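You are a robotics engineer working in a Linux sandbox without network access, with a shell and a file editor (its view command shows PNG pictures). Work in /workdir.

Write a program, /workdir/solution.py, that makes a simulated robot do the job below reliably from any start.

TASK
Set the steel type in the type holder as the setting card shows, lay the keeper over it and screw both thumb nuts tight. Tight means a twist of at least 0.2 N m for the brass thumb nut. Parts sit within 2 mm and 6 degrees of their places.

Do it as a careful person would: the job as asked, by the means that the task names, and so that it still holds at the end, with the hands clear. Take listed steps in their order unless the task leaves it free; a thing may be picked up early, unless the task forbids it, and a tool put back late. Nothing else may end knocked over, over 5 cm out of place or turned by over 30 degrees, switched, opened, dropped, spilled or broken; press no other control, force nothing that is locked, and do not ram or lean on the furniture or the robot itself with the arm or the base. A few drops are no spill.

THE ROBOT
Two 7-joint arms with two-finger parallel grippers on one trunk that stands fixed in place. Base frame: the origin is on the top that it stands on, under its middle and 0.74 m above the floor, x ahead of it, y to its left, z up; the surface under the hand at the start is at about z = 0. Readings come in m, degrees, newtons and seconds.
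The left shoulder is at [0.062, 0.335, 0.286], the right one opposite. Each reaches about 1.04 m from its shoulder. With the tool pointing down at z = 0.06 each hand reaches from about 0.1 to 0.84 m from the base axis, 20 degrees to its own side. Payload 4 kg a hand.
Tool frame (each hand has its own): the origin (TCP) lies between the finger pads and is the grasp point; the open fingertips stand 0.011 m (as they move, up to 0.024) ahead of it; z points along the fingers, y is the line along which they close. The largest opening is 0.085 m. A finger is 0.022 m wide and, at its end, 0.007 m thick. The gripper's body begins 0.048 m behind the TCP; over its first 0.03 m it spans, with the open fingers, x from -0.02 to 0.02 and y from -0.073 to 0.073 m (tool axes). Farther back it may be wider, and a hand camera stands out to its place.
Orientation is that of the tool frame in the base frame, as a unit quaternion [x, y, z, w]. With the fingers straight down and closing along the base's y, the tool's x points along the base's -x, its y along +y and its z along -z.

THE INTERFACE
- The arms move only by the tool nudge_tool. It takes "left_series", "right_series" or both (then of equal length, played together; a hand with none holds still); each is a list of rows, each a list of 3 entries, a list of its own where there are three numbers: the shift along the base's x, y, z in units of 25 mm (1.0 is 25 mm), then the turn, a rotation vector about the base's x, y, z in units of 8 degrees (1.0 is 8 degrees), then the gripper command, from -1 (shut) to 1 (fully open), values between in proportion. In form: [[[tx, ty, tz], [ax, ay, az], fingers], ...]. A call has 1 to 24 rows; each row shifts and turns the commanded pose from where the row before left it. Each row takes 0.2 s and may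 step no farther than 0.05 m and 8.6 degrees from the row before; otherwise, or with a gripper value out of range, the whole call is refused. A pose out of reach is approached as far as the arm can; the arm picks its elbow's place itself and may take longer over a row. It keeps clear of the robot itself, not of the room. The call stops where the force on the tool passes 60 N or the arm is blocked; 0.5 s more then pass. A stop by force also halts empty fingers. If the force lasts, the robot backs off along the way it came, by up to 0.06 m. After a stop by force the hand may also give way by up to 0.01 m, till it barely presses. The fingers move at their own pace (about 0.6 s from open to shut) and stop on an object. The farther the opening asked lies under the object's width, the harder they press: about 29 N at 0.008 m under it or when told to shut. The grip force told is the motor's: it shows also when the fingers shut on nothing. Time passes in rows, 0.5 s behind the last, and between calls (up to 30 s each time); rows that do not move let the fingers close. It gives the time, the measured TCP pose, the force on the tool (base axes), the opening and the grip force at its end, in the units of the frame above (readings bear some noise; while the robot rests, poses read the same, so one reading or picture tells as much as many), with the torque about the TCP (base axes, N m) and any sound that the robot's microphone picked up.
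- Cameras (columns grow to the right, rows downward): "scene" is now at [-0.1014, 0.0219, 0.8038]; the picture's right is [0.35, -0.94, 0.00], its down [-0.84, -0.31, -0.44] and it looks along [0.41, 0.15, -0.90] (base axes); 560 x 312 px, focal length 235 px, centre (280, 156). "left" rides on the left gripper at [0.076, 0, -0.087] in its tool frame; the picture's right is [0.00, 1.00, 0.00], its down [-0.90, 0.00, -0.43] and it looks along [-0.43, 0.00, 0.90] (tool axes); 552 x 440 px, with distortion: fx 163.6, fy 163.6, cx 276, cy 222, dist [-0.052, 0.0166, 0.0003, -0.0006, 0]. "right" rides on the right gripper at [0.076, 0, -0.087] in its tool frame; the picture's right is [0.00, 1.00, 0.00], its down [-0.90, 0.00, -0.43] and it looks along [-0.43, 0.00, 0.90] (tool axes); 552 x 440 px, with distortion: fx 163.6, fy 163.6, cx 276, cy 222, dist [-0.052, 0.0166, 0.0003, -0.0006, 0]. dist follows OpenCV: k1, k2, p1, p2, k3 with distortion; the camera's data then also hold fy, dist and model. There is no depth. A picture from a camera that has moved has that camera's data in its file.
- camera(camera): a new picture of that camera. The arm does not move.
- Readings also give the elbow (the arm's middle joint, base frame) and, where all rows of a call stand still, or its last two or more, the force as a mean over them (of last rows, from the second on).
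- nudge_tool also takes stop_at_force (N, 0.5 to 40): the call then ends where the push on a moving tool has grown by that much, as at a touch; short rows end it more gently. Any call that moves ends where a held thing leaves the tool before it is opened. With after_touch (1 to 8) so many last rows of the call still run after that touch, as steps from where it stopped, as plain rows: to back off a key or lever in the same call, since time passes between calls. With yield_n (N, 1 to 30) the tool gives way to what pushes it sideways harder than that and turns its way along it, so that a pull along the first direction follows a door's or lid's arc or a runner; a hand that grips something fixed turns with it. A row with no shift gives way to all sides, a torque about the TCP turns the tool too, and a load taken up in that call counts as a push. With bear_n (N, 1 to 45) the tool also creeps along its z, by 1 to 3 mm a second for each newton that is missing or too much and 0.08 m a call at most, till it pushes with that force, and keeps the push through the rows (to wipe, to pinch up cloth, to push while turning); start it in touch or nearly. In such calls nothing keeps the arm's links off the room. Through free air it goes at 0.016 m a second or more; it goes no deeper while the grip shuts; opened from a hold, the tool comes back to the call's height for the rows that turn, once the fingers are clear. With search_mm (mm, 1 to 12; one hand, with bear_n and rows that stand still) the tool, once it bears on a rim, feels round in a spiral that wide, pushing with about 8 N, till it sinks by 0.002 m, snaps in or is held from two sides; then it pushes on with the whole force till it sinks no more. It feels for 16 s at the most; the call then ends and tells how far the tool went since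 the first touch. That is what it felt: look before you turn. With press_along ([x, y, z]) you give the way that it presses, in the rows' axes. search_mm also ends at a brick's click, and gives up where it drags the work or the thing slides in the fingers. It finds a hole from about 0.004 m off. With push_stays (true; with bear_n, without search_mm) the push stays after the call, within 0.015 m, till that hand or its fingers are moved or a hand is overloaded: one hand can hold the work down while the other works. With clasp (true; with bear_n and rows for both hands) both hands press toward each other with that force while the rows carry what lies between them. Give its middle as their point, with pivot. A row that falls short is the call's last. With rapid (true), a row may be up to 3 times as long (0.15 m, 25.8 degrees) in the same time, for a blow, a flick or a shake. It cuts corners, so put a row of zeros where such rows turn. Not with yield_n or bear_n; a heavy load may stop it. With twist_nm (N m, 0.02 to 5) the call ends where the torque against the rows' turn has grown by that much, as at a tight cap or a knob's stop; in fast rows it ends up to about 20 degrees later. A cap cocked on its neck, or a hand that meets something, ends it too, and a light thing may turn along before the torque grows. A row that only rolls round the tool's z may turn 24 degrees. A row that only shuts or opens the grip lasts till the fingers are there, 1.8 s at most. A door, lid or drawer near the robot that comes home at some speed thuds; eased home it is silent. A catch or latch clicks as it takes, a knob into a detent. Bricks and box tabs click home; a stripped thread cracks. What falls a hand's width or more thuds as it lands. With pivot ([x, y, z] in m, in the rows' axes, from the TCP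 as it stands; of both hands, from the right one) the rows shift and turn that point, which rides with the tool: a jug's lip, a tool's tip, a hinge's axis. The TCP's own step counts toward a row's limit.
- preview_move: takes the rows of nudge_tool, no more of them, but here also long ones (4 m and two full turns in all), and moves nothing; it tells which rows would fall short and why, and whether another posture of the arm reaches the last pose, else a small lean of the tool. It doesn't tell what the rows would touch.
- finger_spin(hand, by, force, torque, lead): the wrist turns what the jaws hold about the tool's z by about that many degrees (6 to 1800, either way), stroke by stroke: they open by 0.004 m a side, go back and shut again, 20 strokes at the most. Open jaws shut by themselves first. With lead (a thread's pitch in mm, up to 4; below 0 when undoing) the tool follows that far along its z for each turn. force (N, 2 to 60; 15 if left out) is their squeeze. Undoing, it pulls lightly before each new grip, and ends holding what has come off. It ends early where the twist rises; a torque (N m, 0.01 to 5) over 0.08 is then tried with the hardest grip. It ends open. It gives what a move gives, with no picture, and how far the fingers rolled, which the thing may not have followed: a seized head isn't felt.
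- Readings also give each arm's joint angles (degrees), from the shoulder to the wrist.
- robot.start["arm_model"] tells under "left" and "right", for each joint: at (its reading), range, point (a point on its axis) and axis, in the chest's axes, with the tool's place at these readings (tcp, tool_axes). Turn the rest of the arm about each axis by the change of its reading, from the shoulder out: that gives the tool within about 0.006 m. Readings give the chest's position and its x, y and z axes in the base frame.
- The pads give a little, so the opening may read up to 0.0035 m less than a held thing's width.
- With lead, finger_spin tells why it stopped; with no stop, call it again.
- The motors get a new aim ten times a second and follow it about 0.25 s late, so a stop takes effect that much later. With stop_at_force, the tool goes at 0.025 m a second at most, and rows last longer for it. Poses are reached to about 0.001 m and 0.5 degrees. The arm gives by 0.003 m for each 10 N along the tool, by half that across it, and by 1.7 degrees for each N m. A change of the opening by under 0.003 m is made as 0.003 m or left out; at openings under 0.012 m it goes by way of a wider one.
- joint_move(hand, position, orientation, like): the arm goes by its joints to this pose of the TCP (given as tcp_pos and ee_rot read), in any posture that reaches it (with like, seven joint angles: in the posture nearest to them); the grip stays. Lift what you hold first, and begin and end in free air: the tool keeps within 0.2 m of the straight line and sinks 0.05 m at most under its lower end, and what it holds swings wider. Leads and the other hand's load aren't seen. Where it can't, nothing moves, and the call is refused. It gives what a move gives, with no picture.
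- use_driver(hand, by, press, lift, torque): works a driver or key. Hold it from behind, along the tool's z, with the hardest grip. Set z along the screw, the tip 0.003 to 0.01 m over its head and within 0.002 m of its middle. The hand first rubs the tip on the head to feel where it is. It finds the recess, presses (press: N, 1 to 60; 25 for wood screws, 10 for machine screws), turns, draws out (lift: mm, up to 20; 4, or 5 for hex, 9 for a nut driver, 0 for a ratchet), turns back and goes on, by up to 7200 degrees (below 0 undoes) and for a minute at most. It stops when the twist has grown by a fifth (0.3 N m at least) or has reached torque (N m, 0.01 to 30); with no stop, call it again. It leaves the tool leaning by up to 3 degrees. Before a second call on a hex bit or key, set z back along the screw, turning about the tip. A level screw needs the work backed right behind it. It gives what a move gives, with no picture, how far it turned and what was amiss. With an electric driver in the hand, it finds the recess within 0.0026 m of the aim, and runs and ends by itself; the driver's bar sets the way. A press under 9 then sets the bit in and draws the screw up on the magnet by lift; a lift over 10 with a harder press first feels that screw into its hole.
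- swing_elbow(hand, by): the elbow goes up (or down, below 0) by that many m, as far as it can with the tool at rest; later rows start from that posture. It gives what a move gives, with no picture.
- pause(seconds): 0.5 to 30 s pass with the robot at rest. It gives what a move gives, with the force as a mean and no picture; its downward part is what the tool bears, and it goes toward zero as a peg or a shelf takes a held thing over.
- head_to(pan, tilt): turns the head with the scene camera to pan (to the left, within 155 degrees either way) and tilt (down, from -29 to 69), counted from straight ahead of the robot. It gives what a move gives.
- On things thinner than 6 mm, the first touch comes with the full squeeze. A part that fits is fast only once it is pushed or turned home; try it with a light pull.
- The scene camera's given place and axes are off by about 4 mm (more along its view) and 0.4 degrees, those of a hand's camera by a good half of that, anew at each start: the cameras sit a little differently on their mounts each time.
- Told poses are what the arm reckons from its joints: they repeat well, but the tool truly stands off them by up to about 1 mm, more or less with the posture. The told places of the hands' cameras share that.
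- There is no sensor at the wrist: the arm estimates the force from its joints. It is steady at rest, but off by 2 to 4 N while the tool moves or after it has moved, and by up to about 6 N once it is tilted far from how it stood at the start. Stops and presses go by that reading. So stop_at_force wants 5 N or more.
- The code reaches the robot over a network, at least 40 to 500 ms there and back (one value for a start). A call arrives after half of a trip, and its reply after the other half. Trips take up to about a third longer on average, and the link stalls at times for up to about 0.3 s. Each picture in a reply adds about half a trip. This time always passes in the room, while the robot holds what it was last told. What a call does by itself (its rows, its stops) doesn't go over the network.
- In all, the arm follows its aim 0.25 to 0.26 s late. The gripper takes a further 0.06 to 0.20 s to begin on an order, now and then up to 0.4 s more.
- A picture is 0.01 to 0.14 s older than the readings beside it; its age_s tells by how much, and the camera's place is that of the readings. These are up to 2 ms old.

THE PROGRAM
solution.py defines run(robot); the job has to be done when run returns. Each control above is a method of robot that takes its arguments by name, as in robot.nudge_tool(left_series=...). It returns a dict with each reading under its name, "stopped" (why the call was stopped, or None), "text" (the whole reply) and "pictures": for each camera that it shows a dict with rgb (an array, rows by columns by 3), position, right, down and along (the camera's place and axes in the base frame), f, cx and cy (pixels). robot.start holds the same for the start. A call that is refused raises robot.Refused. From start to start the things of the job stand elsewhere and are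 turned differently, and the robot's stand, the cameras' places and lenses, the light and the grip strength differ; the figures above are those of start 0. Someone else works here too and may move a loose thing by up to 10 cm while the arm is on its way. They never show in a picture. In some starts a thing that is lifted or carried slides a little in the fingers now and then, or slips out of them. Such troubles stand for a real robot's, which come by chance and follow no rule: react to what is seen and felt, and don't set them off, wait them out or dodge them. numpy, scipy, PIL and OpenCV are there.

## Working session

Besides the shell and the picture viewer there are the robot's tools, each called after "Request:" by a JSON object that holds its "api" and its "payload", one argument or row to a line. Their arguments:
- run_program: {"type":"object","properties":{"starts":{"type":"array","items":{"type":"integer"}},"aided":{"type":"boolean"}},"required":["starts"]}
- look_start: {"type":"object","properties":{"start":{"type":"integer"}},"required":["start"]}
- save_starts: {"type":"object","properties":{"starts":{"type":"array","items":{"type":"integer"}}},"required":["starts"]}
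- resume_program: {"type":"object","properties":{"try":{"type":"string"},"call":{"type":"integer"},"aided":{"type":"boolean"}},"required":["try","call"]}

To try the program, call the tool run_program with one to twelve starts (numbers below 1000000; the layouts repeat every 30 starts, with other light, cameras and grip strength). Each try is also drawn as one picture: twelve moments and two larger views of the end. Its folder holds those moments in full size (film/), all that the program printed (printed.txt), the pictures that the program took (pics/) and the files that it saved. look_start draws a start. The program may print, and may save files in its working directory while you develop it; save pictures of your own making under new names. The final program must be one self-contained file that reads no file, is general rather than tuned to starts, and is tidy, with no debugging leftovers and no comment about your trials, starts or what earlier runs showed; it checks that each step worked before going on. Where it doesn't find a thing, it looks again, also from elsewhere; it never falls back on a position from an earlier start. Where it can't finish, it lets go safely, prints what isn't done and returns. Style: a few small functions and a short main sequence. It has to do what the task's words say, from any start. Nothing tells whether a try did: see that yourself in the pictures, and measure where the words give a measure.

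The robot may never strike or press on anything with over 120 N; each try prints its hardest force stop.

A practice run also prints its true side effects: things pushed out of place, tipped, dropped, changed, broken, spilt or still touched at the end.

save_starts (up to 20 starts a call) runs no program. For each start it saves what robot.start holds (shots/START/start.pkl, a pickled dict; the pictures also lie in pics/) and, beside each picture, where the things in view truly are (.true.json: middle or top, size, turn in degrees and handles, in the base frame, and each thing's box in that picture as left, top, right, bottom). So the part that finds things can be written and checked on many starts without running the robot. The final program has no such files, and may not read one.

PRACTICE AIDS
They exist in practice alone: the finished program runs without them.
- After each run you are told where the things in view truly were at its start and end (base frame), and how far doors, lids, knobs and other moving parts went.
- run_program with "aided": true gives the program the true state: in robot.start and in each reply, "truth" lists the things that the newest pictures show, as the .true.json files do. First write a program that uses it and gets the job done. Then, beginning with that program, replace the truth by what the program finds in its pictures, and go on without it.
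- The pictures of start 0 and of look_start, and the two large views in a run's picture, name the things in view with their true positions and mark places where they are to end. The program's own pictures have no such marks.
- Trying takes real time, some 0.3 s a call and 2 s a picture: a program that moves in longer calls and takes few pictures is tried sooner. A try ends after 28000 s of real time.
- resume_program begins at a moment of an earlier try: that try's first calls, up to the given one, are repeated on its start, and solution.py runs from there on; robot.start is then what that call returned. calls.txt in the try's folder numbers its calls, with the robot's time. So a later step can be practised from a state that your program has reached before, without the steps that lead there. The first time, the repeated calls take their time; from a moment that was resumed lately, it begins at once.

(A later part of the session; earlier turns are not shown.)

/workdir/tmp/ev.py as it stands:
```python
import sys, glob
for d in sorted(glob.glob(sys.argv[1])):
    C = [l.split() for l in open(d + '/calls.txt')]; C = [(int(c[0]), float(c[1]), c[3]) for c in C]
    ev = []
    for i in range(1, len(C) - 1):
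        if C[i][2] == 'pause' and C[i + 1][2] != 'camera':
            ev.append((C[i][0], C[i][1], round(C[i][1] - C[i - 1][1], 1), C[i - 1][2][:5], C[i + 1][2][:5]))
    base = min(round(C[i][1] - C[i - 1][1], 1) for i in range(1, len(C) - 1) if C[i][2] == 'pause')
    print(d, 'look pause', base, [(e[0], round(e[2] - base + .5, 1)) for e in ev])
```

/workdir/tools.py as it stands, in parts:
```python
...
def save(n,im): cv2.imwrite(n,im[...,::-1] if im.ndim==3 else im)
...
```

Request:
{"api": "run_program", "payload": {
  "starts": [400,401,402,403,404,405,406,407,408,409,410,411]
}}

```text
start 400: the program ran to its end; ended at 1853 s after 615 calls; force stops 0; side effects: none; picture: runs/069_start400/film.png
truly, at the start (base frame, m): figure seven type middle [0.198, 0.467, 0.025], turned -80.0 degrees; dash type middle [0.209, 0.404, 0.025], turned -80.0 degrees; letter k type middle [0.214, 0.372, 0.025], turned -80.0 degrees; figure two type middle [0.26, 0.462, 0.025], turned -80.0 degrees; letter p type middle [0.271, 0.399, 0.025], turned -80.0 degrees; figure three type middle [0.214, -0.113, 0.025], turned -109.0 degrees; figure five type middle [0.204, -0.143, 0.025], turned -109.0 degrees; letter l type middle [0.193, -0.173, 0.025], turned -109.0 degrees; figure seven type middle [0.276, -0.117, 0.025], turned -109.0 degrees; figure four type middle [0.255, -0.178, 0.025], turned -109.0 degrees; type keeper middle [0.338, 0.142, 0.02], turned -99.0 degrees; brass thumb nut middle [0.363, 0.311, 0.008], turned -78.0 degrees; brass thumb nut middle [0.422, -0.002, 0.008], turned -95.0 degrees; setting card middle [0.516, 0.36, 0.133], turned -93.0 degrees; type holder leaflet middle [0.582, -0.105, 0.133], turned -84.0 degrees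; figure one type middle [0.265, 0.43, 0.025], turned -80.0 degrees
truly, at the end (base frame, m): figure seven type middle [0.244, 0.185, 0.027], turned -91.0 degrees; dash type middle [0.244, 0.121, 0.027], turned -90.0 degrees; letter k type middle [0.245, 0.202, 0.027], turned -91.0 degrees; figure two type middle [0.244, 0.138, 0.027], turned -91.0 degrees; letter p type middle [0.243, 0.057, 0.027], turned -90.0 degrees; figure three type middle [0.244, 0.169, 0.027], turned -92.0 degrees; figure five type middle [0.244, 0.153, 0.027], turned -89.0 degrees; letter l type middle [0.243, 0.073, 0.027], turned -91.0 degrees; figure seven type middle [0.244, 0.106, 0.027], turned -90.0 degrees; figure four type middle [0.244, 0.09, 0.027], turned -91.0 degrees; type keeper middle [0.244, 0.129, 0.039], turned -90.0 degrees; brass thumb nut middle [0.243, 0.023, 0.049], turned -122.0 degrees; brass thumb nut middle [0.245, 0.235, 0.049], turned -82.0 degrees; outer plate middle [0.212, -0.807, 0.02], turned -90.0 degrees; push-on clip middle [0.267, -0.807, 0.019], turned -90.0 degrees; outer plate middle [0.322, -0.807, 0.02], turned -90.0 degrees

start 401: the program ran to its end; ended at 2538 s after 1033 calls; force stops 0; side effects: none; picture: runs/069_start401/film.png
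truly, at the start (base frame, m): figure seven type middle [0.216, 0.573, 0.025], turned -106.0 degrees; dash type middle [0.198, 0.512, 0.025], turned -106.0 degrees; letter k type middle [0.189, 0.481, 0.025], turned -106.0 degrees; figure two type middle [0.269, 0.541, 0.025], turned -106.0 degrees; letter p type middle [0.251, 0.48, 0.025], turned -106.0 degrees; figure three type middle [0.187, -0.005, 0.025], turned -108.0 degrees; figure five type middle [0.177, -0.035, 0.025], turned -108.0 degrees; letter l type middle [0.167, -0.066, 0.025], turned -108.0 degrees; figure seven type middle [0.249, -0.008, 0.025], turned -108.0 degrees; figure four type middle [0.229, -0.069, 0.025], turned -108.0 degrees; type keeper middle [0.328, 0.216, 0.02], turned -80.0 degrees; brass thumb nut middle [0.289, 0.388, 0.008], turned -56.0 degrees; brass thumb nut middle [0.325, 0.03, 0.008], turned -107.0 degrees; type holder leaflet middle [0.527, -0.122, 0.133], turned -96.0 degrees; letter f type middle [0.239, -0.039, 0.025], turned -108.0 degrees; letter r type middle [0.197, 0.026, 0.025], turned -108.0 degrees
truly, at the end (base frame, m): letter k type middle [0.245, 0.302, 0.027], turned -90.0 degrees; figure two type middle [0.245, 0.238, 0.027], turned -90.0 degrees; type keeper middle [0.244, 0.229, 0.039], turned -90.0 degrees; brass thumb nut middle [0.245, 0.124, 0.049], turned -61.0 degrees; brass thumb nut middle [0.245, 0.336, 0.049], turned -54.0 degrees; outer plate middle [0.212, -0.707, 0.02], turned -90.0 degrees; inner plate middle [0.212, -0.813, 0.02], turned -90.0 degrees; push-on clip middle [0.267, -0.707, 0.019], turned -90.0 degrees; inner plate middle [0.267, -0.813, 0.02], turned -90.0 degrees; plate board middle [0.295, -0.76, 0.011],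 turned -90.0 degrees; outer plate middle [0.322, -0.707, 0.02], turned -90.0 degrees; inner plate middle [0.322, -0.813, 0.02], turned -90.0 degrees; letter e type middle [0.207, 0.542, 0.025], turned -106.0 degrees; push-on clip middle [0.377, -0.707, 0.019], turned -90.0 degrees; figure one type middle [0.26, 0.51, 0.025], turned -106.0 degrees; type block middle [0.231, 0.519, 0.008], turned -106.0 degrees
A thumb nut is drawn as tight as the fingers can, but the twist reading does not confirm 0.25 N m.
A thumb nut is drawn as tight as the fingers can, but the twist reading does not confirm 0.25 N m.

start 402: the program ran to its end; ended at 1927 s after 617 calls; force stops 0; side effects: none; picture: runs/069_start402/film.png
truly, at the start (base frame, m): figure seven type middle [0.176, 0.42, 0.025], turned -55.0 degrees; dash type middle [0.212, 0.367, 0.025], turned -55.0 degrees; letter k type middle [0.231, 0.341, 0.025], turned -55.0 degrees; figure two type middle [0.234, 0.441, 0.025], turned -55.0 degrees; letter p type middle [0.271, 0.388, 0.025], turned -55.0 degrees; figure three type middle [0.158, -0.122, 0.025], turned -73.0 degrees; figure five type middle [0.167, -0.153, 0.025], turned -73.0 degrees; letter l type middle [0.176, -0.183, 0.025], turned -73.0 degrees; figure seven type middle [0.21, -0.089, 0.025], turned -73.0 degrees; figure four type middle [0.229, -0.151, 0.025], turned -73.0 degrees; type keeper middle [0.395, 0.151, 0.02], turned -103.0 degrees; brass thumb nut middle [0.305, 0.199, 0.008], turned -79.0 degrees; brass thumb nut middle [0.289, -0.115, 0.008], turned -89.0 degrees; keeper rest middle [0.395, 0.151, 0.009], turned -103.0 degrees; type holder middle [0.245, 0.13, 0.027], turned -90.0 degrees;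 letter f type middle [0.22, -0.12, 0.025], turned -73.0 degrees
truly, at the end (base frame, m): figure seven type middle [0.245, 0.104, 0.027], turned -92.0 degrees; dash type middle [0.245, 0.12, 0.027], turned -91.0 degrees; letter k type middle [0.247, 0.2, 0.027], turned -91.0 degrees; figure two type middle [0.245, 0.136, 0.027], turned -91.0 degrees; letter p type middle [0.244, 0.056, 0.027], turned -91.0 degrees; figure three type middle [0.246, 0.168, 0.027], turned -91.0 degrees; figure five type middle [0.246, 0.152, 0.027], turned -91.0 degrees; letter l type middle [0.244, 0.072, 0.027], turned -91.0 degrees; figure seven type middle [0.246, 0.184, 0.027], turned -90.0 degrees; figure four type middle [0.244, 0.088, 0.027], turned -91.0 degrees; type keeper middle [0.245, 0.127, 0.039], turned -91.0 degrees; brass thumb nut middle [0.247, 0.234, 0.049], turned 62.0 degrees; brass thumb nut middle [0.243, 0.022, 0.049], turned -90.0 degrees; outer plate middle [0.212, -0.807, 0.02], turned -90.0 degrees; push-on clip middle [0.267, -0.807, 0.019], turned -90.0 degrees; outer plate middle [0.322, -0.807, 0.02], turned -90.0 degrees

start 403: the program ran to its end; ended at 1779 s after 620 calls; force stops 0; side effects: none; picture: runs/069_start403/film.png
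truly, at the start (base frame, m): figure seven type middle [0.252, 0.161, 0.025], turned -89.0 degrees; dash type middle [0.253, 0.097, 0.025], turned -89.0 degrees; letter k type middle [0.253, 0.065, 0.025], turned -89.0 degrees; figure two type middle [0.312, 0.146, 0.025], turned -89.0 degrees; letter p type middle [0.313, 0.082, 0.025], turned -89.0 degrees; figure three type middle [0.241, -0.39, 0.025], turned -92.0 degrees; figure five type middle [0.24, -0.422, 0.025], turned -92.0 degrees; letter l type middle [0.239, -0.454, 0.025], turned -92.0 degrees; figure seven type middle [0.302, -0.377, 0.025], turned -92.0 degrees; figure four type middle [0.299, -0.441, 0.025], turned -92.0 degrees; type keeper middle [0.364, -0.19, 0.02], turned -113.0 degrees; brass thumb nut middle [0.334, -0.031, 0.008], turned -107.0 degrees; brass thumb nut middle [0.363, -0.377, 0.008], turned -98.0 degrees; type holder leaflet middle [0.508, -0.555, 0.133], turned -86.0 degrees; setting card middle [0.56, -0.035, 0.133], turned -90.0 degrees; letter f type middle [0.301, -0.409, 0.025], turned -92.0 degrees
truly, at the end (base frame, m): figure seven type middle [0.245, -0.115, 0.027], turned -90.0 degrees; dash type middle [0.245, -0.178, 0.027], turned -91.0 degrees; letter k type middle [0.246, -0.098, 0.027], turned -91.0 degrees; figure two type middle [0.245, -0.162, 0.027], turned -90.0 degrees; letter p type middle [0.244, -0.242, 0.027], turned -91.0 degrees; figure three type middle [0.245, -0.131, 0.027], turned -90.0 degrees; figure five type middle [0.245, -0.146, 0.027], turned -90.0 degrees; letter l type middle [0.244, -0.227, 0.027], turned -90.0 degrees; figure seven type middle [0.245, -0.194, 0.027], turned -90.0 degrees; figure four type middle [0.245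, -0.21, 0.027], turned -91.0 degrees; type keeper middle [0.245, -0.171, 0.039], turned -91.0 degrees; brass thumb nut middle [0.244, -0.276, 0.049], turned -48.0 degrees; brass thumb nut middle [0.246, -0.064, 0.049], turned 82.0 degrees; type holder leaflet middle [0.508, -0.555, 0.133], turned -86.0 degrees
A thumb nut is drawn as tight as the fingers can, but the twist reading does not confirm 0.25 N m.
A thumb nut is drawn as tight as the fingers can, but the twist reading does not confirm 0.25 N m.

start 404: the program ran to its end; ended at 1826 s after 621 calls; force stops 0; side effects: none; picture: runs/069_start404/film.png
truly, at the start (base frame, m): figure seven type middle [0.256, 0.44, 0.025], turned -118.0 degrees; dash type middle [0.225, 0.384, 0.025], turned -118.0 degrees; letter k type middle [0.21, 0.356, 0.025], turned -118.0 degrees; figure two type middle [0.301, 0.398, 0.025], turned -118.0 degrees; letter p type middle [0.271, 0.342, 0.025], turned -118.0 degrees; figure three type middle [0.134, -0.115, 0.025], turned -70.0 degrees; figure five type middle [0.145, -0.145, 0.025], turned -70.0 degrees; letter l type middle [0.156, -0.175, 0.025], turned -70.0 degrees; figure seven type middle [0.185, -0.08, 0.025], turned -70.0 degrees; figure four type middle [0.207, -0.14, 0.025], turned -70.0 degrees; type keeper middle [0.39, 0.155, 0.02], turned -111.0 degrees; brass thumb nut middle [0.39, 0.341, 0.008], turned -70.0 degrees; brass thumb nut middle [0.363, -0.06, 0.008], turned -85.0 degrees; setting card middle [0.578, 0.329, 0.133], turned -86.0 degrees; figure one type middle [0.286, 0.37, 0.025], turned -118.0 degrees; type holder leaflet middle [0.543, -0.226, 0.133], turned -81.0 degrees
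truly, at the end (base frame, m): figure seven type middle [0.245, 0.186, 0.027], turned -91.0 degrees; dash type middle [0.244, 0.122, 0.027], turned -91.0 degrees; letter k type middle [0.245, 0.202, 0.027], turned -91.0 degrees; figure two type middle [0.244, 0.138, 0.027], turned -90.0 degrees; letter p type middle [0.243, 0.058, 0.027], turned -90.0 degrees; figure three type middle [0.245, 0.17, 0.027], turned -90.0 degrees; figure five type middle [0.244, 0.154, 0.027], turned -91.0 degrees; letter l type middle [0.243, 0.074, 0.027], turned -91.0 degrees; figure seven type middle [0.244, 0.106, 0.027], turned -91.0 degrees; figure four type middle [0.244, 0.09, 0.027], turned -92.0 degrees; type keeper middle [0.244, 0.13, 0.039], turned -91.0 degrees; brass thumb nut middle [0.243, 0.024, 0.049], turned -86.0 degrees; brass thumb nut middle [0.246, 0.236, 0.049], turned -39.0 degrees; outer plate middle [0.212, -0.807, 0.02], turned -90.0 degrees; push-on clip middle [0.267, -0.807, 0.019], turned -90.0 degrees; outer plate middle [0.322, -0.807, 0.02], turned -90.0 degrees

start 405: the program ran to its end; ended at 1458 s after 751 calls; force stops 0; side effects: none; picture: runs/069_start405/film.png
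truly, at the start (base frame, m): figure seven type middle [0.186, 0.412, 0.025], turned -104.0 degrees; dash type middle [0.171, 0.35, 0.025], turned -104.0 degrees; letter k type middle [0.163, 0.319, 0.025], turned -104.0 degrees; figure two type middle [0.24, 0.382, 0.025], turned -104.0 degrees; letter p type middle [0.225, 0.32, 0.025], turned -104.0 degrees; figure three type middle [0.118, -0.142, 0.025], turned -81.0 degrees; figure five type middle [0.123, -0.174, 0.025], turned -81.0 degrees; letter l type middle [0.128, -0.205, 0.025], turned -81.0 degrees; figure seven type middle [0.174, -0.116, 0.025], turned -81.0 degrees; figure four type middle [0.185, -0.18, 0.025], turned -81.0 degrees; type keeper middle [0.276, 0.125, 0.02], turned -86.0 degrees; brass thumb nut middle [0.325, 0.357, 0.008], turned -116.0 degrees; brass thumb nut middle [0.334, -0.082, 0.008], turned -125.0 degrees; setting card middle [0.486, 0.325, 0.133], turned -86.0 degrees; type holder leaflet middle [0.528, -0.124, 0.133], turned -86.0 degrees; keeper rest middle [0.276, 0.125, 0.009], turned -86.0 degrees
truly, at the end (base frame, m): figure seven type middle [0.186, 0.412, 0.025], turned -104.0 degrees; dash type middle [0.171, 0.35, 0.025], turned -104.0 degrees; letter k type middle [0.241, 0.21, 0.016], turned -20.0 degrees; figure two type middle [0.24, 0.382, 0.025], turned -104.0 degrees; letter p type middle [0.225, 0.32, 0.025], turned -104.0 degrees; figure three type middle [0.118, -0.142, 0.025], turned -81.0 degrees; figure five type middle [0.123, -0.174, 0.025], turned -81.0 degrees; letter l type middle [0.128, -0.205, 0.025], turned -81.0 degrees; figure seven type middle [0.174, -0.116, 0.025], turned -81.0 degrees; figure four type middle [0.185, -0.18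, 0.025], turned -81.0 degrees; type keeper middle [0.278, 0.126, 0.02], turned -89.0 degrees; brass thumb nut middle [0.325, 0.357, 0.008], turned -116.0 degrees; brass thumb nut middle [0.334, -0.082, 0.008], turned -125.0 degrees; outer plate middle [0.162, -0.807, 0.02], turned -90.0 degrees; push-on clip middle [0.217, -0.807, 0.019], turned -90.0 degrees; outer plate middle [0.272, -0.807, 0.02], turned -90.0 degrees
Stopped: no hand can take the type to its place. Not done: setting the type, laying the keeper, screwing the thumb nuts tight.

start 406: the program ran to its end; ended at 1752 s after 609 calls; force stops 0; side effects: none; picture: runs/069_start406/film.png
truly, at the start (base frame, m): figure seven type middle [0.214, 0.451, 0.025], turned -60.0 degrees; dash type middle [0.247, 0.395, 0.025], turned -60.0 degrees; letter k type middle [0.263, 0.368, 0.025], turned -60.0 degrees; figure two type middle [0.274, 0.467, 0.025], turned -60.0 degrees; letter p type middle [0.306, 0.412, 0.025], turned -60.0 degrees; figure three type middle [0.148, -0.091, 0.025], turned -115.0 degrees; figure five type middle [0.134, -0.12, 0.025], turned -115.0 degrees; letter l type middle [0.12, -0.149, 0.025], turned -115.0 degrees; figure seven type middle [0.209, -0.102, 0.025], turned -115.0 degrees; figure four type middle [0.182, -0.16, 0.025], turned -115.0 degrees; type keeper middle [0.342, 0.117, 0.02], turned -103.0 degrees; brass thumb nut middle [0.332, 0.279, 0.008], turned -62.0 degrees; brass thumb nut middle [0.319, -0.073, 0.008], turned -108.0 degrees; keeper rest middle [0.342, 0.117, 0.009], turned -103.0 degrees; type holder leaflet middle [0.537, -0.097, 0.133], turned -82.0 degrees; type holder middle [0.245, 0.13, 0.027], turned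 -90.0 degrees
truly, at the end (base frame, m): figure seven type middle [0.246, 0.185, 0.027], turned -90.0 degrees; dash type middle [0.246, 0.122, 0.027], turned -90.0 degrees; letter k type middle [0.246, 0.202, 0.027], turned -90.0 degrees; figure two type middle [0.246, 0.138, 0.027], turned -90.0 degrees; letter p type middle [0.245, 0.058, 0.027], turned -90.0 degrees; figure three type middle [0.246, 0.17, 0.027], turned -90.0 degrees; figure five type middle [0.246, 0.154, 0.027], turned -91.0 degrees; letter l type middle [0.245, 0.074, 0.027], turned -90.0 degrees; figure seven type middle [0.246, 0.106, 0.027], turned -90.0 degrees; figure four type middle [0.246, 0.09, 0.027], turned -90.0 degrees; type keeper middle [0.246, 0.129, 0.039], turned -90.0 degrees; brass thumb nut middle [0.245, 0.024, 0.049], turned 80.0 degrees; brass thumb nut middle [0.246, 0.236, 0.049], turned -86.0 degrees; outer plate middle [0.212, -0.807, 0.02], turned -90.0 degrees; push-on clip middle [0.267, -0.807, 0.019], turned -90.0 degrees; outer plate middle [0.322, -0.807, 0.02], turned -90.0 degrees
A thumb nut is drawn as tight as the fingers can, but the twist reading does not confirm 0.25 N m.

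start 407: the program ran to its end; ended at 2160 s after 680 calls; force stops 0; side effects: none; picture: runs/069_start407/film.png
truly, at the start (base frame, m): figure seven type middle [0.209, 0.399, 0.025], turned -76.0 degrees; dash type middle [0.225, 0.337, 0.025], turned -76.0 degrees; letter k type middle [0.233, 0.306, 0.025], turned -76.0 degrees; figure two type middle [0.271, 0.398, 0.025], turned -76.0 degrees; letter p type middle [0.287, 0.336, 0.025], turned -76.0 degrees; figure seven type middle [0.233, -0.12, 0.025], turned -103.0 degrees; figure four type middle [0.219, -0.182, 0.025], turned -103.0 degrees; type keeper middle [0.342, 0.126, 0.02], turned -102.0 degrees; brass thumb nut middle [0.413, 0.332, 0.008], turned -87.0 degrees; brass thumb nut middle [0.33, -0.055, 0.008], turned -106.0 degrees; type holder leaflet middle [0.54, -0.203, 0.133], turned -81.0 degrees; setting card middle [0.568, 0.324, 0.133], turned -84.0 degrees; keeper rest middle [0.342, 0.126, 0.009], turned -102.0 degrees; letter f type middle [0.226, -0.151, 0.025], turned -103.0 degrees; figure one type middle [0.279, 0.367, 0.025], turned -76.0 degrees; type holder middle [0.245, 0.13, 0.027], turned -90.0 degrees
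truly, at the end (base frame, m): figure seven type middle [0.245, 0.106, 0.027], turned -91.0 degrees; dash type middle [0.245, 0.122, 0.027], turned -91.0 degrees; letter k type middle [0.246, 0.202, 0.027], turned -91.0 degrees; figure two type middle [0.245, 0.138, 0.027], turned -91.0 degrees; letter p type middle [0.244, 0.058, 0.027], turned -91.0 degrees; figure three type middle [0.245, 0.17, 0.027], turned -91.0 degrees; figure five type middle [0.245, 0.154, 0.027], turned -91.0 degrees; letter l type middle [0.244, 0.074, 0.027], turned -90.0 degrees; figure seven type middle [0.246, 0.186, 0.027], turned -91.0 degrees; figure four type middle [0.245, 0.09, 0.027], turned -90.0 degrees; type keeper middle [0.245, 0.131, 0.039], turned -91.0 degrees; brass thumb nut middle [0.244, 0.024, 0.049], turned 22.0 degrees; brass thumb nut middle [0.246, 0.236, 0.049], turned -78.0 degrees; outer plate middle [0.212, -0.807, 0.02], turned -90.0 degrees; push-on clip middle [0.267, -0.807, 0.019], turned -90.0 degrees; outer plate middle [0.322, -0.807, 0.02], turned -90.0 degrees
A thumb nut is drawn as tight as the fingers can, but the twist reading does not confirm 0.25 N m.
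A thumb nut is drawn as tight as the fingers can, but the twist reading does not confirm 0.25 N m.

start 408: the program ran to its end; ended at 1893 s after 609 calls; force stops 0; side effects: none; picture: runs/069_start408/film.png
truly, at the start (base frame, m): dash type middle [0.17, 0.452, 0.025], turned -96.0 degrees; letter k type middle [0.167, 0.421, 0.025], turned -96.0 degrees; figure two type middle [0.235, 0.494, 0.025], turned -96.0 degrees; letter p type middle [0.228, 0.43, 0.025], turned -96.0 degrees; figure three type middle [0.199, -0.025, 0.025], turned -92.0 degrees; figure five type middle [0.198, -0.057, 0.025], turned -92.0 degrees; letter l type middle [0.197, -0.089, 0.025], turned -92.0 degrees; figure seven type middle [0.259, -0.011, 0.025], turned -92.0 degrees; figure four type middle [0.258, -0.075, 0.025], turned -92.0 degrees; type keeper middle [0.365, 0.208, 0.02], turned -100.0 degrees; brass thumb nut middle [0.373, 0.453, 0.008], turned -117.0 degrees; brass thumb nut middle [0.278, 0.068, 0.008], turned -80.0 degrees; setting card middle [0.527, 0.345, 0.133], turned -90.0 degrees; letter f type middle [0.259, -0.043, 0.025], turned -92.0 degrees; letter r type middle [0.2, 0.007, 0.025], turned -92.0 degrees; keeper rest middle [0.365, 0.208, 0.009], turned -100.0 degrees
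truly, at the end (base frame, m): figure seven type middle [0.245, 0.206, 0.027], turned -91.0 degrees; dash type middle [0.245, 0.222, 0.027], turned -90.0 degrees; figure two type middle [0.245, 0.238, 0.027], turned -90.0 degrees; letter p type middle [0.245, 0.158, 0.027], turned -89.0 degrees; figure five type middle [0.245, 0.254, 0.027], turned -90.0 degrees; letter l type middle [0.245, 0.174, 0.027], turned -90.0 degrees; figure four type middle [0.245, 0.19, 0.027], turned -91.0 degrees; type keeper middle [0.245, 0.23, 0.039], turned -90.0 degrees; brass thumb nut middle [0.244, 0.124, 0.049], turned 172.0 degrees; brass thumb nut middle [0.246, 0.336, 0.049], turned -31.0 degrees; outer plate middle [0.212, -0.707, 0.02], turned -90.0 degrees; inner plate middle [0.212, -0.813, 0.02], turned -90.0 degrees; push-on clip middle [0.267, -0.707, 0.019], turned -90.0 degrees; inner plate middle [0.267, -0.813, 0.02], turned -90.0 degrees; plate board middle [0.295, -0.76, 0.011], turned -90.0 degrees; outer plate middle [0.322, -0.707, 0.02], turned -90.0 degrees
A thumb nut is drawn as tight as the fingers can, but the twist reading does not confirm 0.25 N m.

start 409: the program ran to its end; ended at 2004 s after 774 calls; force stops 0; side effects: none; picture: runs/069_start409/film.png
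truly, at the start (base frame, m): figure seven type middle [0.237, 0.441, 0.025], turned -102.0 degrees; dash type middle [0.224, 0.379, 0.025], turned -102.0 degrees; letter k type middle [0.217, 0.347, 0.025], turned -102.0 degrees; figure two type middle [0.293, 0.413, 0.025], turned -102.0 degrees; letter p type middle [0.279, 0.35, 0.025], turned -102.0 degrees; figure three type middle [0.143, -0.085, 0.025], turned -126.0 degrees; figure five type middle [0.124, -0.11, 0.025], turned -126.0 degrees; letter l type middle [0.105, -0.136, 0.025], turned -126.0 degrees; figure seven type middle [0.2, -0.107, 0.025], turned -126.0 degrees; figure four type middle [0.162, -0.159, 0.025], turned -126.0 degrees; type keeper middle [0.353, 0.117, 0.02], turned -91.0 degrees; brass thumb nut middle [0.382, 0.316, 0.008], turned -77.0 degrees; brass thumb nut middle [0.348, -0.054, 0.008], turned -114.0 degrees; setting card middle [0.549, 0.302, 0.133], turned -85.0 degrees; figure one type middle [0.286, 0.381, 0.025], turned -102.0 degrees; letter e type middle [0.23, 0.41, 0.025], turned -102.0 degrees
truly, at the end (base frame, m): type keeper middle [0.246, 0.129, 0.039], turned -90.0 degrees; brass thumb nut middle [0.246, 0.024, 0.049], turned -29.0 degrees; brass thumb nut middle [0.246, 0.236, 0.049], turned -88.0 degrees; outer plate middle [0.212, -0.807, 0.02], turned -90.0 degrees; push-on clip middle [0.267, -0.807, 0.019], turned -90.0 degrees; outer plate middle [0.322, -0.807, 0.02], turned -90.0 degrees; inner plate middle [0.212, -0.913, 0.02], turned -90.0 degrees; plate board middle [0.295, -0.86, 0.011], turned -90.0 degrees; inner plate middle [0.267, -0.913, 0.02], turned -90.0 degrees; push-on clip middle [0.377, -0.807, 0.019], turned -90.0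 degrees; inner plate middle [0.322, -0.913, 0.02], turned -90.0 degrees; letter e type middle [0.23, 0.41, 0.025], turned -102.0 degrees
A thumb nut is drawn as tight as the fingers can, but the twist reading does not confirm 0.25 N m.

start 410: the program ran to its end; ended at 1997 s after 627 calls; force stops 0; side effects: none; picture: runs/069_start410/film.png
truly, at the start (base frame, m): figure seven type middle [0.183, 0.452, 0.025], turned -69.0 degrees; dash type middle [0.206, 0.392, 0.025], turned -69.0 degrees; letter k type middle [0.217, 0.362, 0.025], turned -69.0 degrees; figure two type middle [0.245, 0.458, 0.025], turned -69.0 degrees; letter p type middle [0.267, 0.398, 0.025], turned -69.0 degrees; figure three type middle [0.193, -0.091, 0.025], turned -73.0 degrees; figure five type middle [0.202, -0.122, 0.025], turned -73.0 degrees; letter l type middle [0.211, -0.153, 0.025], turned -73.0 degrees; figure seven type middle [0.246, -0.059, 0.025], turned -73.0 degrees; figure four type middle [0.264, -0.12, 0.025], turned -73.0 degrees; type keeper middle [0.401, 0.176, 0.02], turned -90.0 degrees; brass thumb nut middle [0.358, 0.381, 0.008], turned -106.0 degrees; brass thumb nut middle [0.356, -0.059, 0.008], turned -81.0 degrees; letter f type middle [0.255, -0.089, 0.025], turned -73.0 degrees; keeper rest middle [0.401, 0.176, 0.009], turned -90.0 degrees; letter r type middle [0.184, -0.061, 0.025], turned -73.0 degrees
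truly, at the end (base frame, m): figure seven type middle [0.294, 0.156, 0.027], turned -91.0 degrees; dash type middle [0.295, 0.172, 0.027], turned -91.0 degrees; letter k type middle [0.295, 0.252, 0.027], turned -91.0 degrees; figure two type middle [0.295, 0.188, 0.027], turned -90.0 degrees; letter p type middle [0.294, 0.108, 0.027], turned -91.0 degrees; figure three type middle [0.295, 0.22, 0.027], turned -91.0 degrees; figure five type middle [0.295, 0.204, 0.027], turned -91.0 degrees; letter l type middle [0.294, 0.124, 0.027], turned -91.0 degrees; figure seven type middle [0.295, 0.236, 0.027], turned -91.0 degrees; figure four type middle [0.294, 0.14, 0.027], turned -90.0 degrees; type keeper middle [0.294, 0.18, 0.039], turned -91.0 degrees; brass thumb nut middle [0.294, 0.074, 0.049], turned -40.0 degrees; brass thumb nut middle [0.296, 0.286, 0.049], turned 75.0 degrees; outer plate middle [0.262, -0.757, 0.02], turned -90.0 degrees; push-on clip middle [0.317, -0.757, 0.019], turned -90.0 degrees; inner plate middle [0.262, -0.863, 0.02], turned -90.0 degrees

start 411: the program ran to its end; ended at 2179 s after 875 calls; force stops 0; side effects: none; picture: runs/069_start411/film.png
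truly, at the start (base frame, m): figure seven type middle [0.126, 0.556, 0.025], turned -79.0 degrees; dash type middle [0.139, 0.493, 0.025], turned -79.0 degrees; letter k type middle [0.145, 0.461, 0.025], turned -79.0 degrees; figure two type middle [0.188, 0.551, 0.025], turned -79.0 degrees; letter p type middle [0.2, 0.488, 0.025], turned -79.0 degrees; figure three type middle [0.181, -0.038, 0.025], turned -63.0 degrees; figure five type middle [0.196, -0.067, 0.025], turned -63.0 degrees; letter l type middle [0.211, -0.095, 0.025], turned -63.0 degrees; figure seven type middle [0.227, 0.004, 0.025], turned -63.0 degrees; figure four type middle [0.256, -0.053, 0.025], turned -63.0 degrees; type keeper middle [0.349, 0.202, 0.02], turned -107.0 degrees; brass thumb nut middle [0.296, 0.456, 0.008], turned -101.0 degrees; brass thumb nut middle [0.449, 0.119, 0.008], turned -72.0 degrees; type holder leaflet middle [0.527, -0.159, 0.133], turned -95.0 degrees; letter f type middle [0.242, -0.025, 0.025], turned -63.0 degrees; type block middle [0.215, -0.038, 0.008], turned -63.0 degrees
truly, at the end (base frame, m): figure seven type middle [0.245, 0.205, 0.027], turned -90.0 degrees; dash type middle [0.245, 0.221, 0.027], turned -90.0 degrees; letter p type middle [0.244, 0.157, 0.027], turned -90.0 degrees; letter l type middle [0.244, 0.173, 0.027], turned -90.0 degrees; figure four type middle [0.244, 0.189, 0.027], turned -90.0 degrees; type keeper middle [0.245, 0.23, 0.039], turned -90.0 degrees; brass thumb nut middle [0.244, 0.123, 0.049], turned 174.0 degrees; brass thumb nut middle [0.245, 0.335, 0.049], turned -36.0 degrees; outer plate middle [0.212, -0.707, 0.02], turned -90.0 degrees; inner plate middle [0.212, -0.813, 0.02], turned -90.0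 degrees; push-on clip middle [0.267, -0.707, 0.019], turned -90.0 degrees; inner plate middle [0.267, -0.813, 0.02], turned -90.0 degrees; plate board middle [0.295, -0.76, 0.011], turned -90.0 degrees; outer plate middle [0.322, -0.707, 0.02], turned -90.0 degrees; inner plate middle [0.322, -0.813, 0.02], turned -90.0 degrees; push-on clip middle [0.377, -0.707, 0.019], turned -90.0 degrees
A thumb nut is drawn as tight as the fingers can, but the twist reading does not confirm 0.25 N m.
A thumb nut is drawn as tight as the fingers can, but the twist reading does not confirm 0.25 N m.
```

View /workdir/runs/069_start405/film.png

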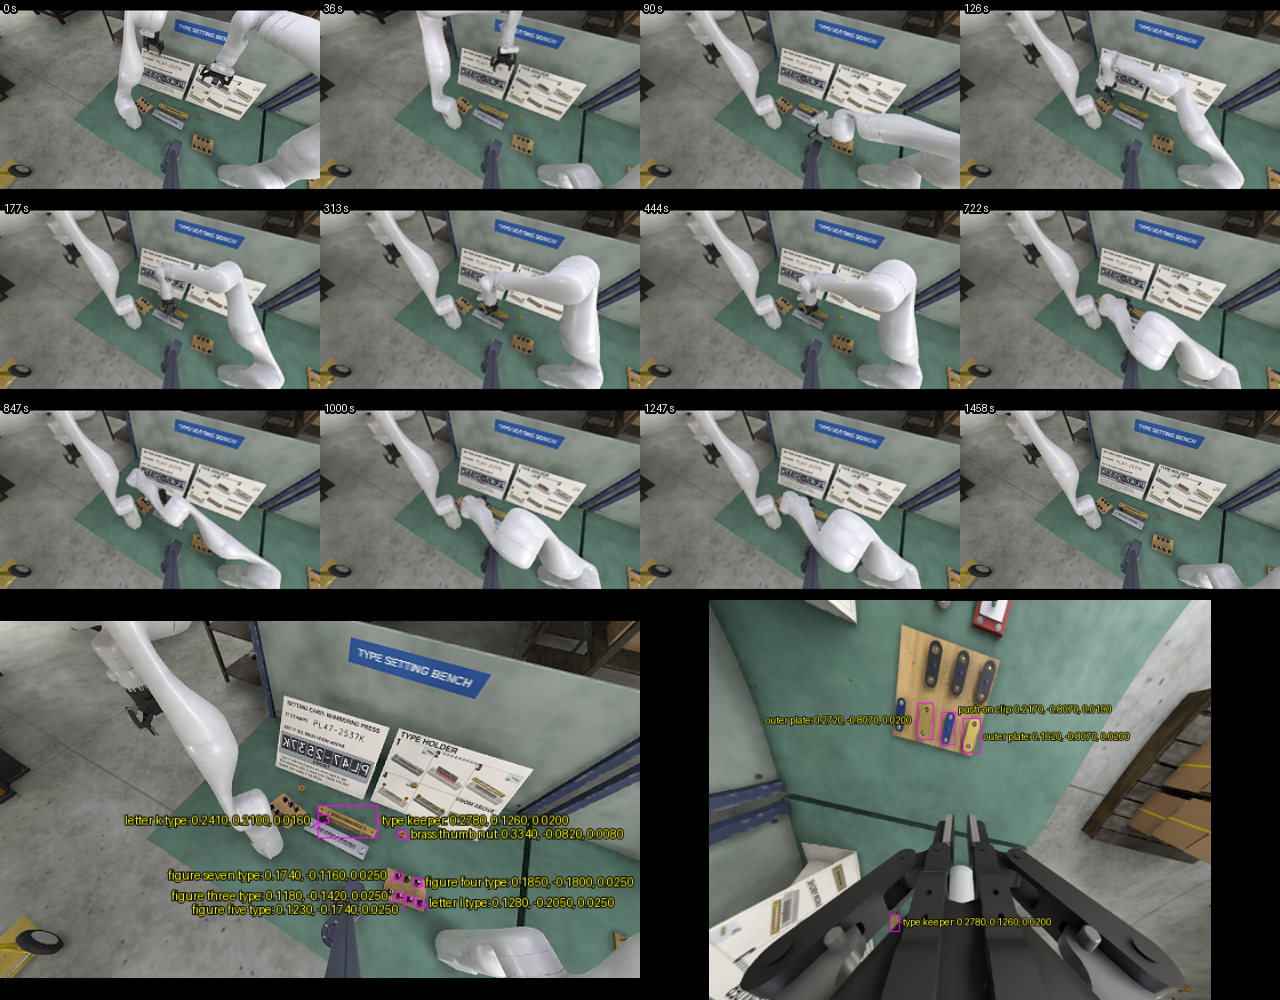

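```bash
cd /workdir && cp solution.py tmp/final_b.py && python3 tmp/ev.py 'runs/069_start*' | cut -c1-260 | head -60; ls runs/069_start405; ls runs/069_start405/pics | wc -l; cut -c1-170 runs/069_start405/calls.txt | sed -n 1,140p
```

```text
runs/069_start400 look pause 1.1 [(611, 1.1)]
runs/069_start401 look pause 1.1 [(252, 1.0), (651, 1.0), (695, 1.0), (1029, 1.1)]
runs/069_start402 look pause 1.2 [(201, 1.6), (613, 1.1)]
runs/069_start403 look pause 1.1 [(615, 1.0)]
runs/069_start404 look pause 1.1 [(617, 1.1)]
runs/069_start405 look pause 1.2 [(93, 1.1), (169, 14.8), (201, 16.1), (233, 17.1), (265, 16.1), (298, 16.2), (329, 16.3), (361, 17.2), (393, 17.4), (424, 16.5), (456, 16.5), (465, 1.6), (489, 15.9), (521, 15.9), (553, 16.2), (584, 16.2), (615, 17.1), (647, 16
runs/069_start406 look pause 1.0 [(605, 1.1)]
runs/069_start407 look pause 1.4 [(577, 1.0), (676, 1.0)]
runs/069_start408 look pause 1.3 [(605, 1.0)]
runs/069_start409 look pause 1.0 [(185, 1.2), (677, 1.0), (769, 1.0)]
runs/069_start410 look pause 1.3 [(624, 1.0)]
runs/069_start411 look pause 1.0 [(231, 1.1), (331, 1.1), (871, 1.0)]
calls.txt
film
film.png
pics
printed.txt
solution.py
320
1 0.2 s preview_move
2 5.7 s nudge_tool
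3 6.7 s nudge_tool
4 8.4 s swing_elbow
5 8.6 s preview_move
6 14.2 s nudge_tool
7 19.7 s nudge_tool
8 22.9 s nudge_tool
9 25.0 s swing_elbow
10 25.3 s preview_move
11 30.8 s nudge_tool
12 36.4 s nudge_tool
13 38.3 s nudge_tool
14 39.6 s pause
15 39.8 s camera
16 40.2 s preview_move
17 45.8 s nudge_tool
18 51.5 s nudge_tool
19 53.5 s nudge_tool
20 54.5 s swing_elbow
21 54.8 s preview_move
22 60.3 s nudge_tool
23 65.9 s nudge_tool
24 67.8 s nudge_tool
25 69.1 s pause
26 69.3 s camera
27 72.1 s preview_move
28 77.7 s nudge_tool
29 80.6 s nudge_tool
30 81.9 s pause
31 82.1 s camera
32 82.5 s preview_move
33 84.5 s nudge_tool
34 85.8 s pause
35 86.0 s camera
36 87.3 s nudge_tool
37 87.6 s preview_move
38 89.6 s nudge_tool
39 90.9 s pause
40 91.2 s camera
41 91.6 s preview_move
42 94.7 s nudge_tool
43 96.0 s pause
44 96.2 s camera
45 96.6 s preview_move
46 98.8 s nudge_tool
47 100.0 s pause
48 100.3 s camera
49 101.4 s nudge_tool
50 101.6 s preview_move
51 103.6 s nudge_tool
52 104.8 s pause
53 105.1 s camera
54 106.3 s nudge_tool
55 106.5 s preview_move
56 109.9 s nudge_tool
57 111.1 s pause
58 111.4 s camera
59 111.9 s preview_move
60 115.8 s nudge_tool
61 117.1 s pause
62 117.3 s camera
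63 118.5 s preview_move
64 122.4 s nudge_tool
65 123.6 s pause
66 123.9 s camera
67 126.4 s nudge_tool
68 126.6 s preview_move
69 126.9 s preview_move
70 132.4 s nudge_tool
71 133.4 s nudge_tool
72 134.6 s nudge_tool
73 135.8 s pause
74 136.1 s camera
75 137.2 s nudge_tool
76 138.3 s nudge_tool
77 139.5 s nudge_tool
78 140.4 s nudge_tool
79 141.8 s nudge_tool
80 143.1 s nudge_tool
81 143.4 s preview_move
82 144.9 s nudge_tool
83 145.5 s preview_move
84 147.1 s nudge_tool
85 148.3 s pause
86 148.6 s camera
87 149.0 s preview_move
88 150.3 s nudge_tool
89 151.6 s pause
90 151.9 s camera
91 152.3 s preview_move
92 154.2 s nudge_tool
93 156.0 s pause
94 156.9 s nudge_tool
95 157.2 s preview_move
96 158.9 s nudge_tool
97 160.2 s pause
98 160.4 s camera
99 161.0 s preview_move
100 166.4 s nudge_tool
101 167.6 s pause
102 167.8 s camera
103 168.4 s preview_move
104 171.6 s nudge_tool
105 172.8 s pause
106 173.1 s camera
107 173.6 s preview_move
108 175.5 s nudge_tool
109 176.8 s pause
110 177.1 s camera
111 177.5 s preview_move
112 179.4 s nudge_tool
113 180.7 s pause
114 181.0 s camera
115 181.4 s preview_move
116 185.2 s nudge_tool
117 186.4 s pause
118 186.7 s camera
119 187.1 s preview_move
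120 192.8 s nudge_tool
121 194.4 s nudge_tool
122 195.6 s pause
123 195.9 s camera
124 208.3 s nudge_tool
125 208.5 s preview_move
126 213.1 s nudge_tool
127 214.3 s pause
128 214.6 s camera
129 215.7 s nudge_tool
130 215.9 s preview_move
131 219.3 s nudge_tool
132 220.5 s pause
133 220.8 s camera
134 221.2 s preview_move
135 223.1 s nudge_tool
136 224.3 s pause
137 224.6 s camera
138 225.4 s preview_move
139 227.2 s nudge_tool
140 228.4 s pause
```

```bash
cd /workdir && ls runs/069_start405/pics | head -70 | tr '\n' ' '; cat tmp/ev.py; ./py - <<'EOF'
import glob
from PIL import Image
f=sorted(glob.glob('runs/069_start405/pics/*.png'))
print(len(f))
sel=f[14:26]
W=Image.new('RGB',(4*480,3*380))
for i,p in enumerate(sel):
    W.paste(Image.open(p).resize((480,380)),(i%4*480,i//4*380))
W.save('tmp/m405.png'); print(sel)
EOF
```

```text
000_left.json 000_left.png 000_right.json 000_right.png 000_scene.json 000_scene.png 021_left.json 021_left.png 036_right.json 036_right.png 043_right.json 043_right.png 048_right.json 048_right.png 054_right.json 054_right.png 059_right.json 059_right.png 064_right.json 064_right.png 069_right.json 069_right.png 075_right.json 075_right.png 080_right.json 080_right.png 085_right.json 085_right.png 095_right.json 095_right.png 108_right.json 108_right.png 113_right.json 113_right.png 122_right.json 122_right.png 127_right.json 127_right.png 131_right.json 131_right.png 136_right.json 136_right.png 140_right.json 140_right.png 145_right.json 145_right.png 150_right.json 150_right.png 156_right.json 156_right.png 162_right.json 162_right.png 166_right.json 166_right.png 170_right.json 170_right.png 176_right.json 176_right.png 181_right.json 181_right.png 186_right.json 186_right.png 190_right.json 190_right.png 195_right.json 195_right.png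 200_right.json 200_right.png 207_right.json 207_right.png import sys, glob
for d in sorted(glob.glob(sys.argv[1])):
    C = [l.split() for l in open(d + '/calls.txt')]; C = [(int(c[0]), float(c[1]), c[3]) for c in C]
    ev = []
    for i in range(1, len(C) - 1):
        if C[i][2] == 'pause' and C[i + 1][2] != 'camera':
            ev.append((C[i][0], C[i][1], round(C[i][1] - C[i - 1][1], 1), C[i - 1][2][:5], C[i + 1][2][:5]))
    base = min(round(C[i][1] - C[i - 1][1], 1) for i in range(1, len(C) - 1) if C[i][2] == 'pause')
    print(d, 'look pause', base, [(e[0], round(e[2] - base + .5, 1)) for e in ev])
160
['runs/069_start405/pics/095_right.png', 'runs/069_start405/pics/108_right.png', 'runs/069_start405/pics/113_right.png', 'runs/069_start405/pics/122_right.png', 'runs/069_start405/pics/127_right.png', 'runs/069_start405/pics/131_right.png', 'runs/069_start405/pics/136_right.png', 'runs/069_start405/pics/140_right.png', 'runs/069_start405/pics/145_right.png', 'runs/069_start405/pics/150_right.png', 'runs/069_start405/pics/156_right.png', 'runs/069_start405/pics/162_right.png']
```

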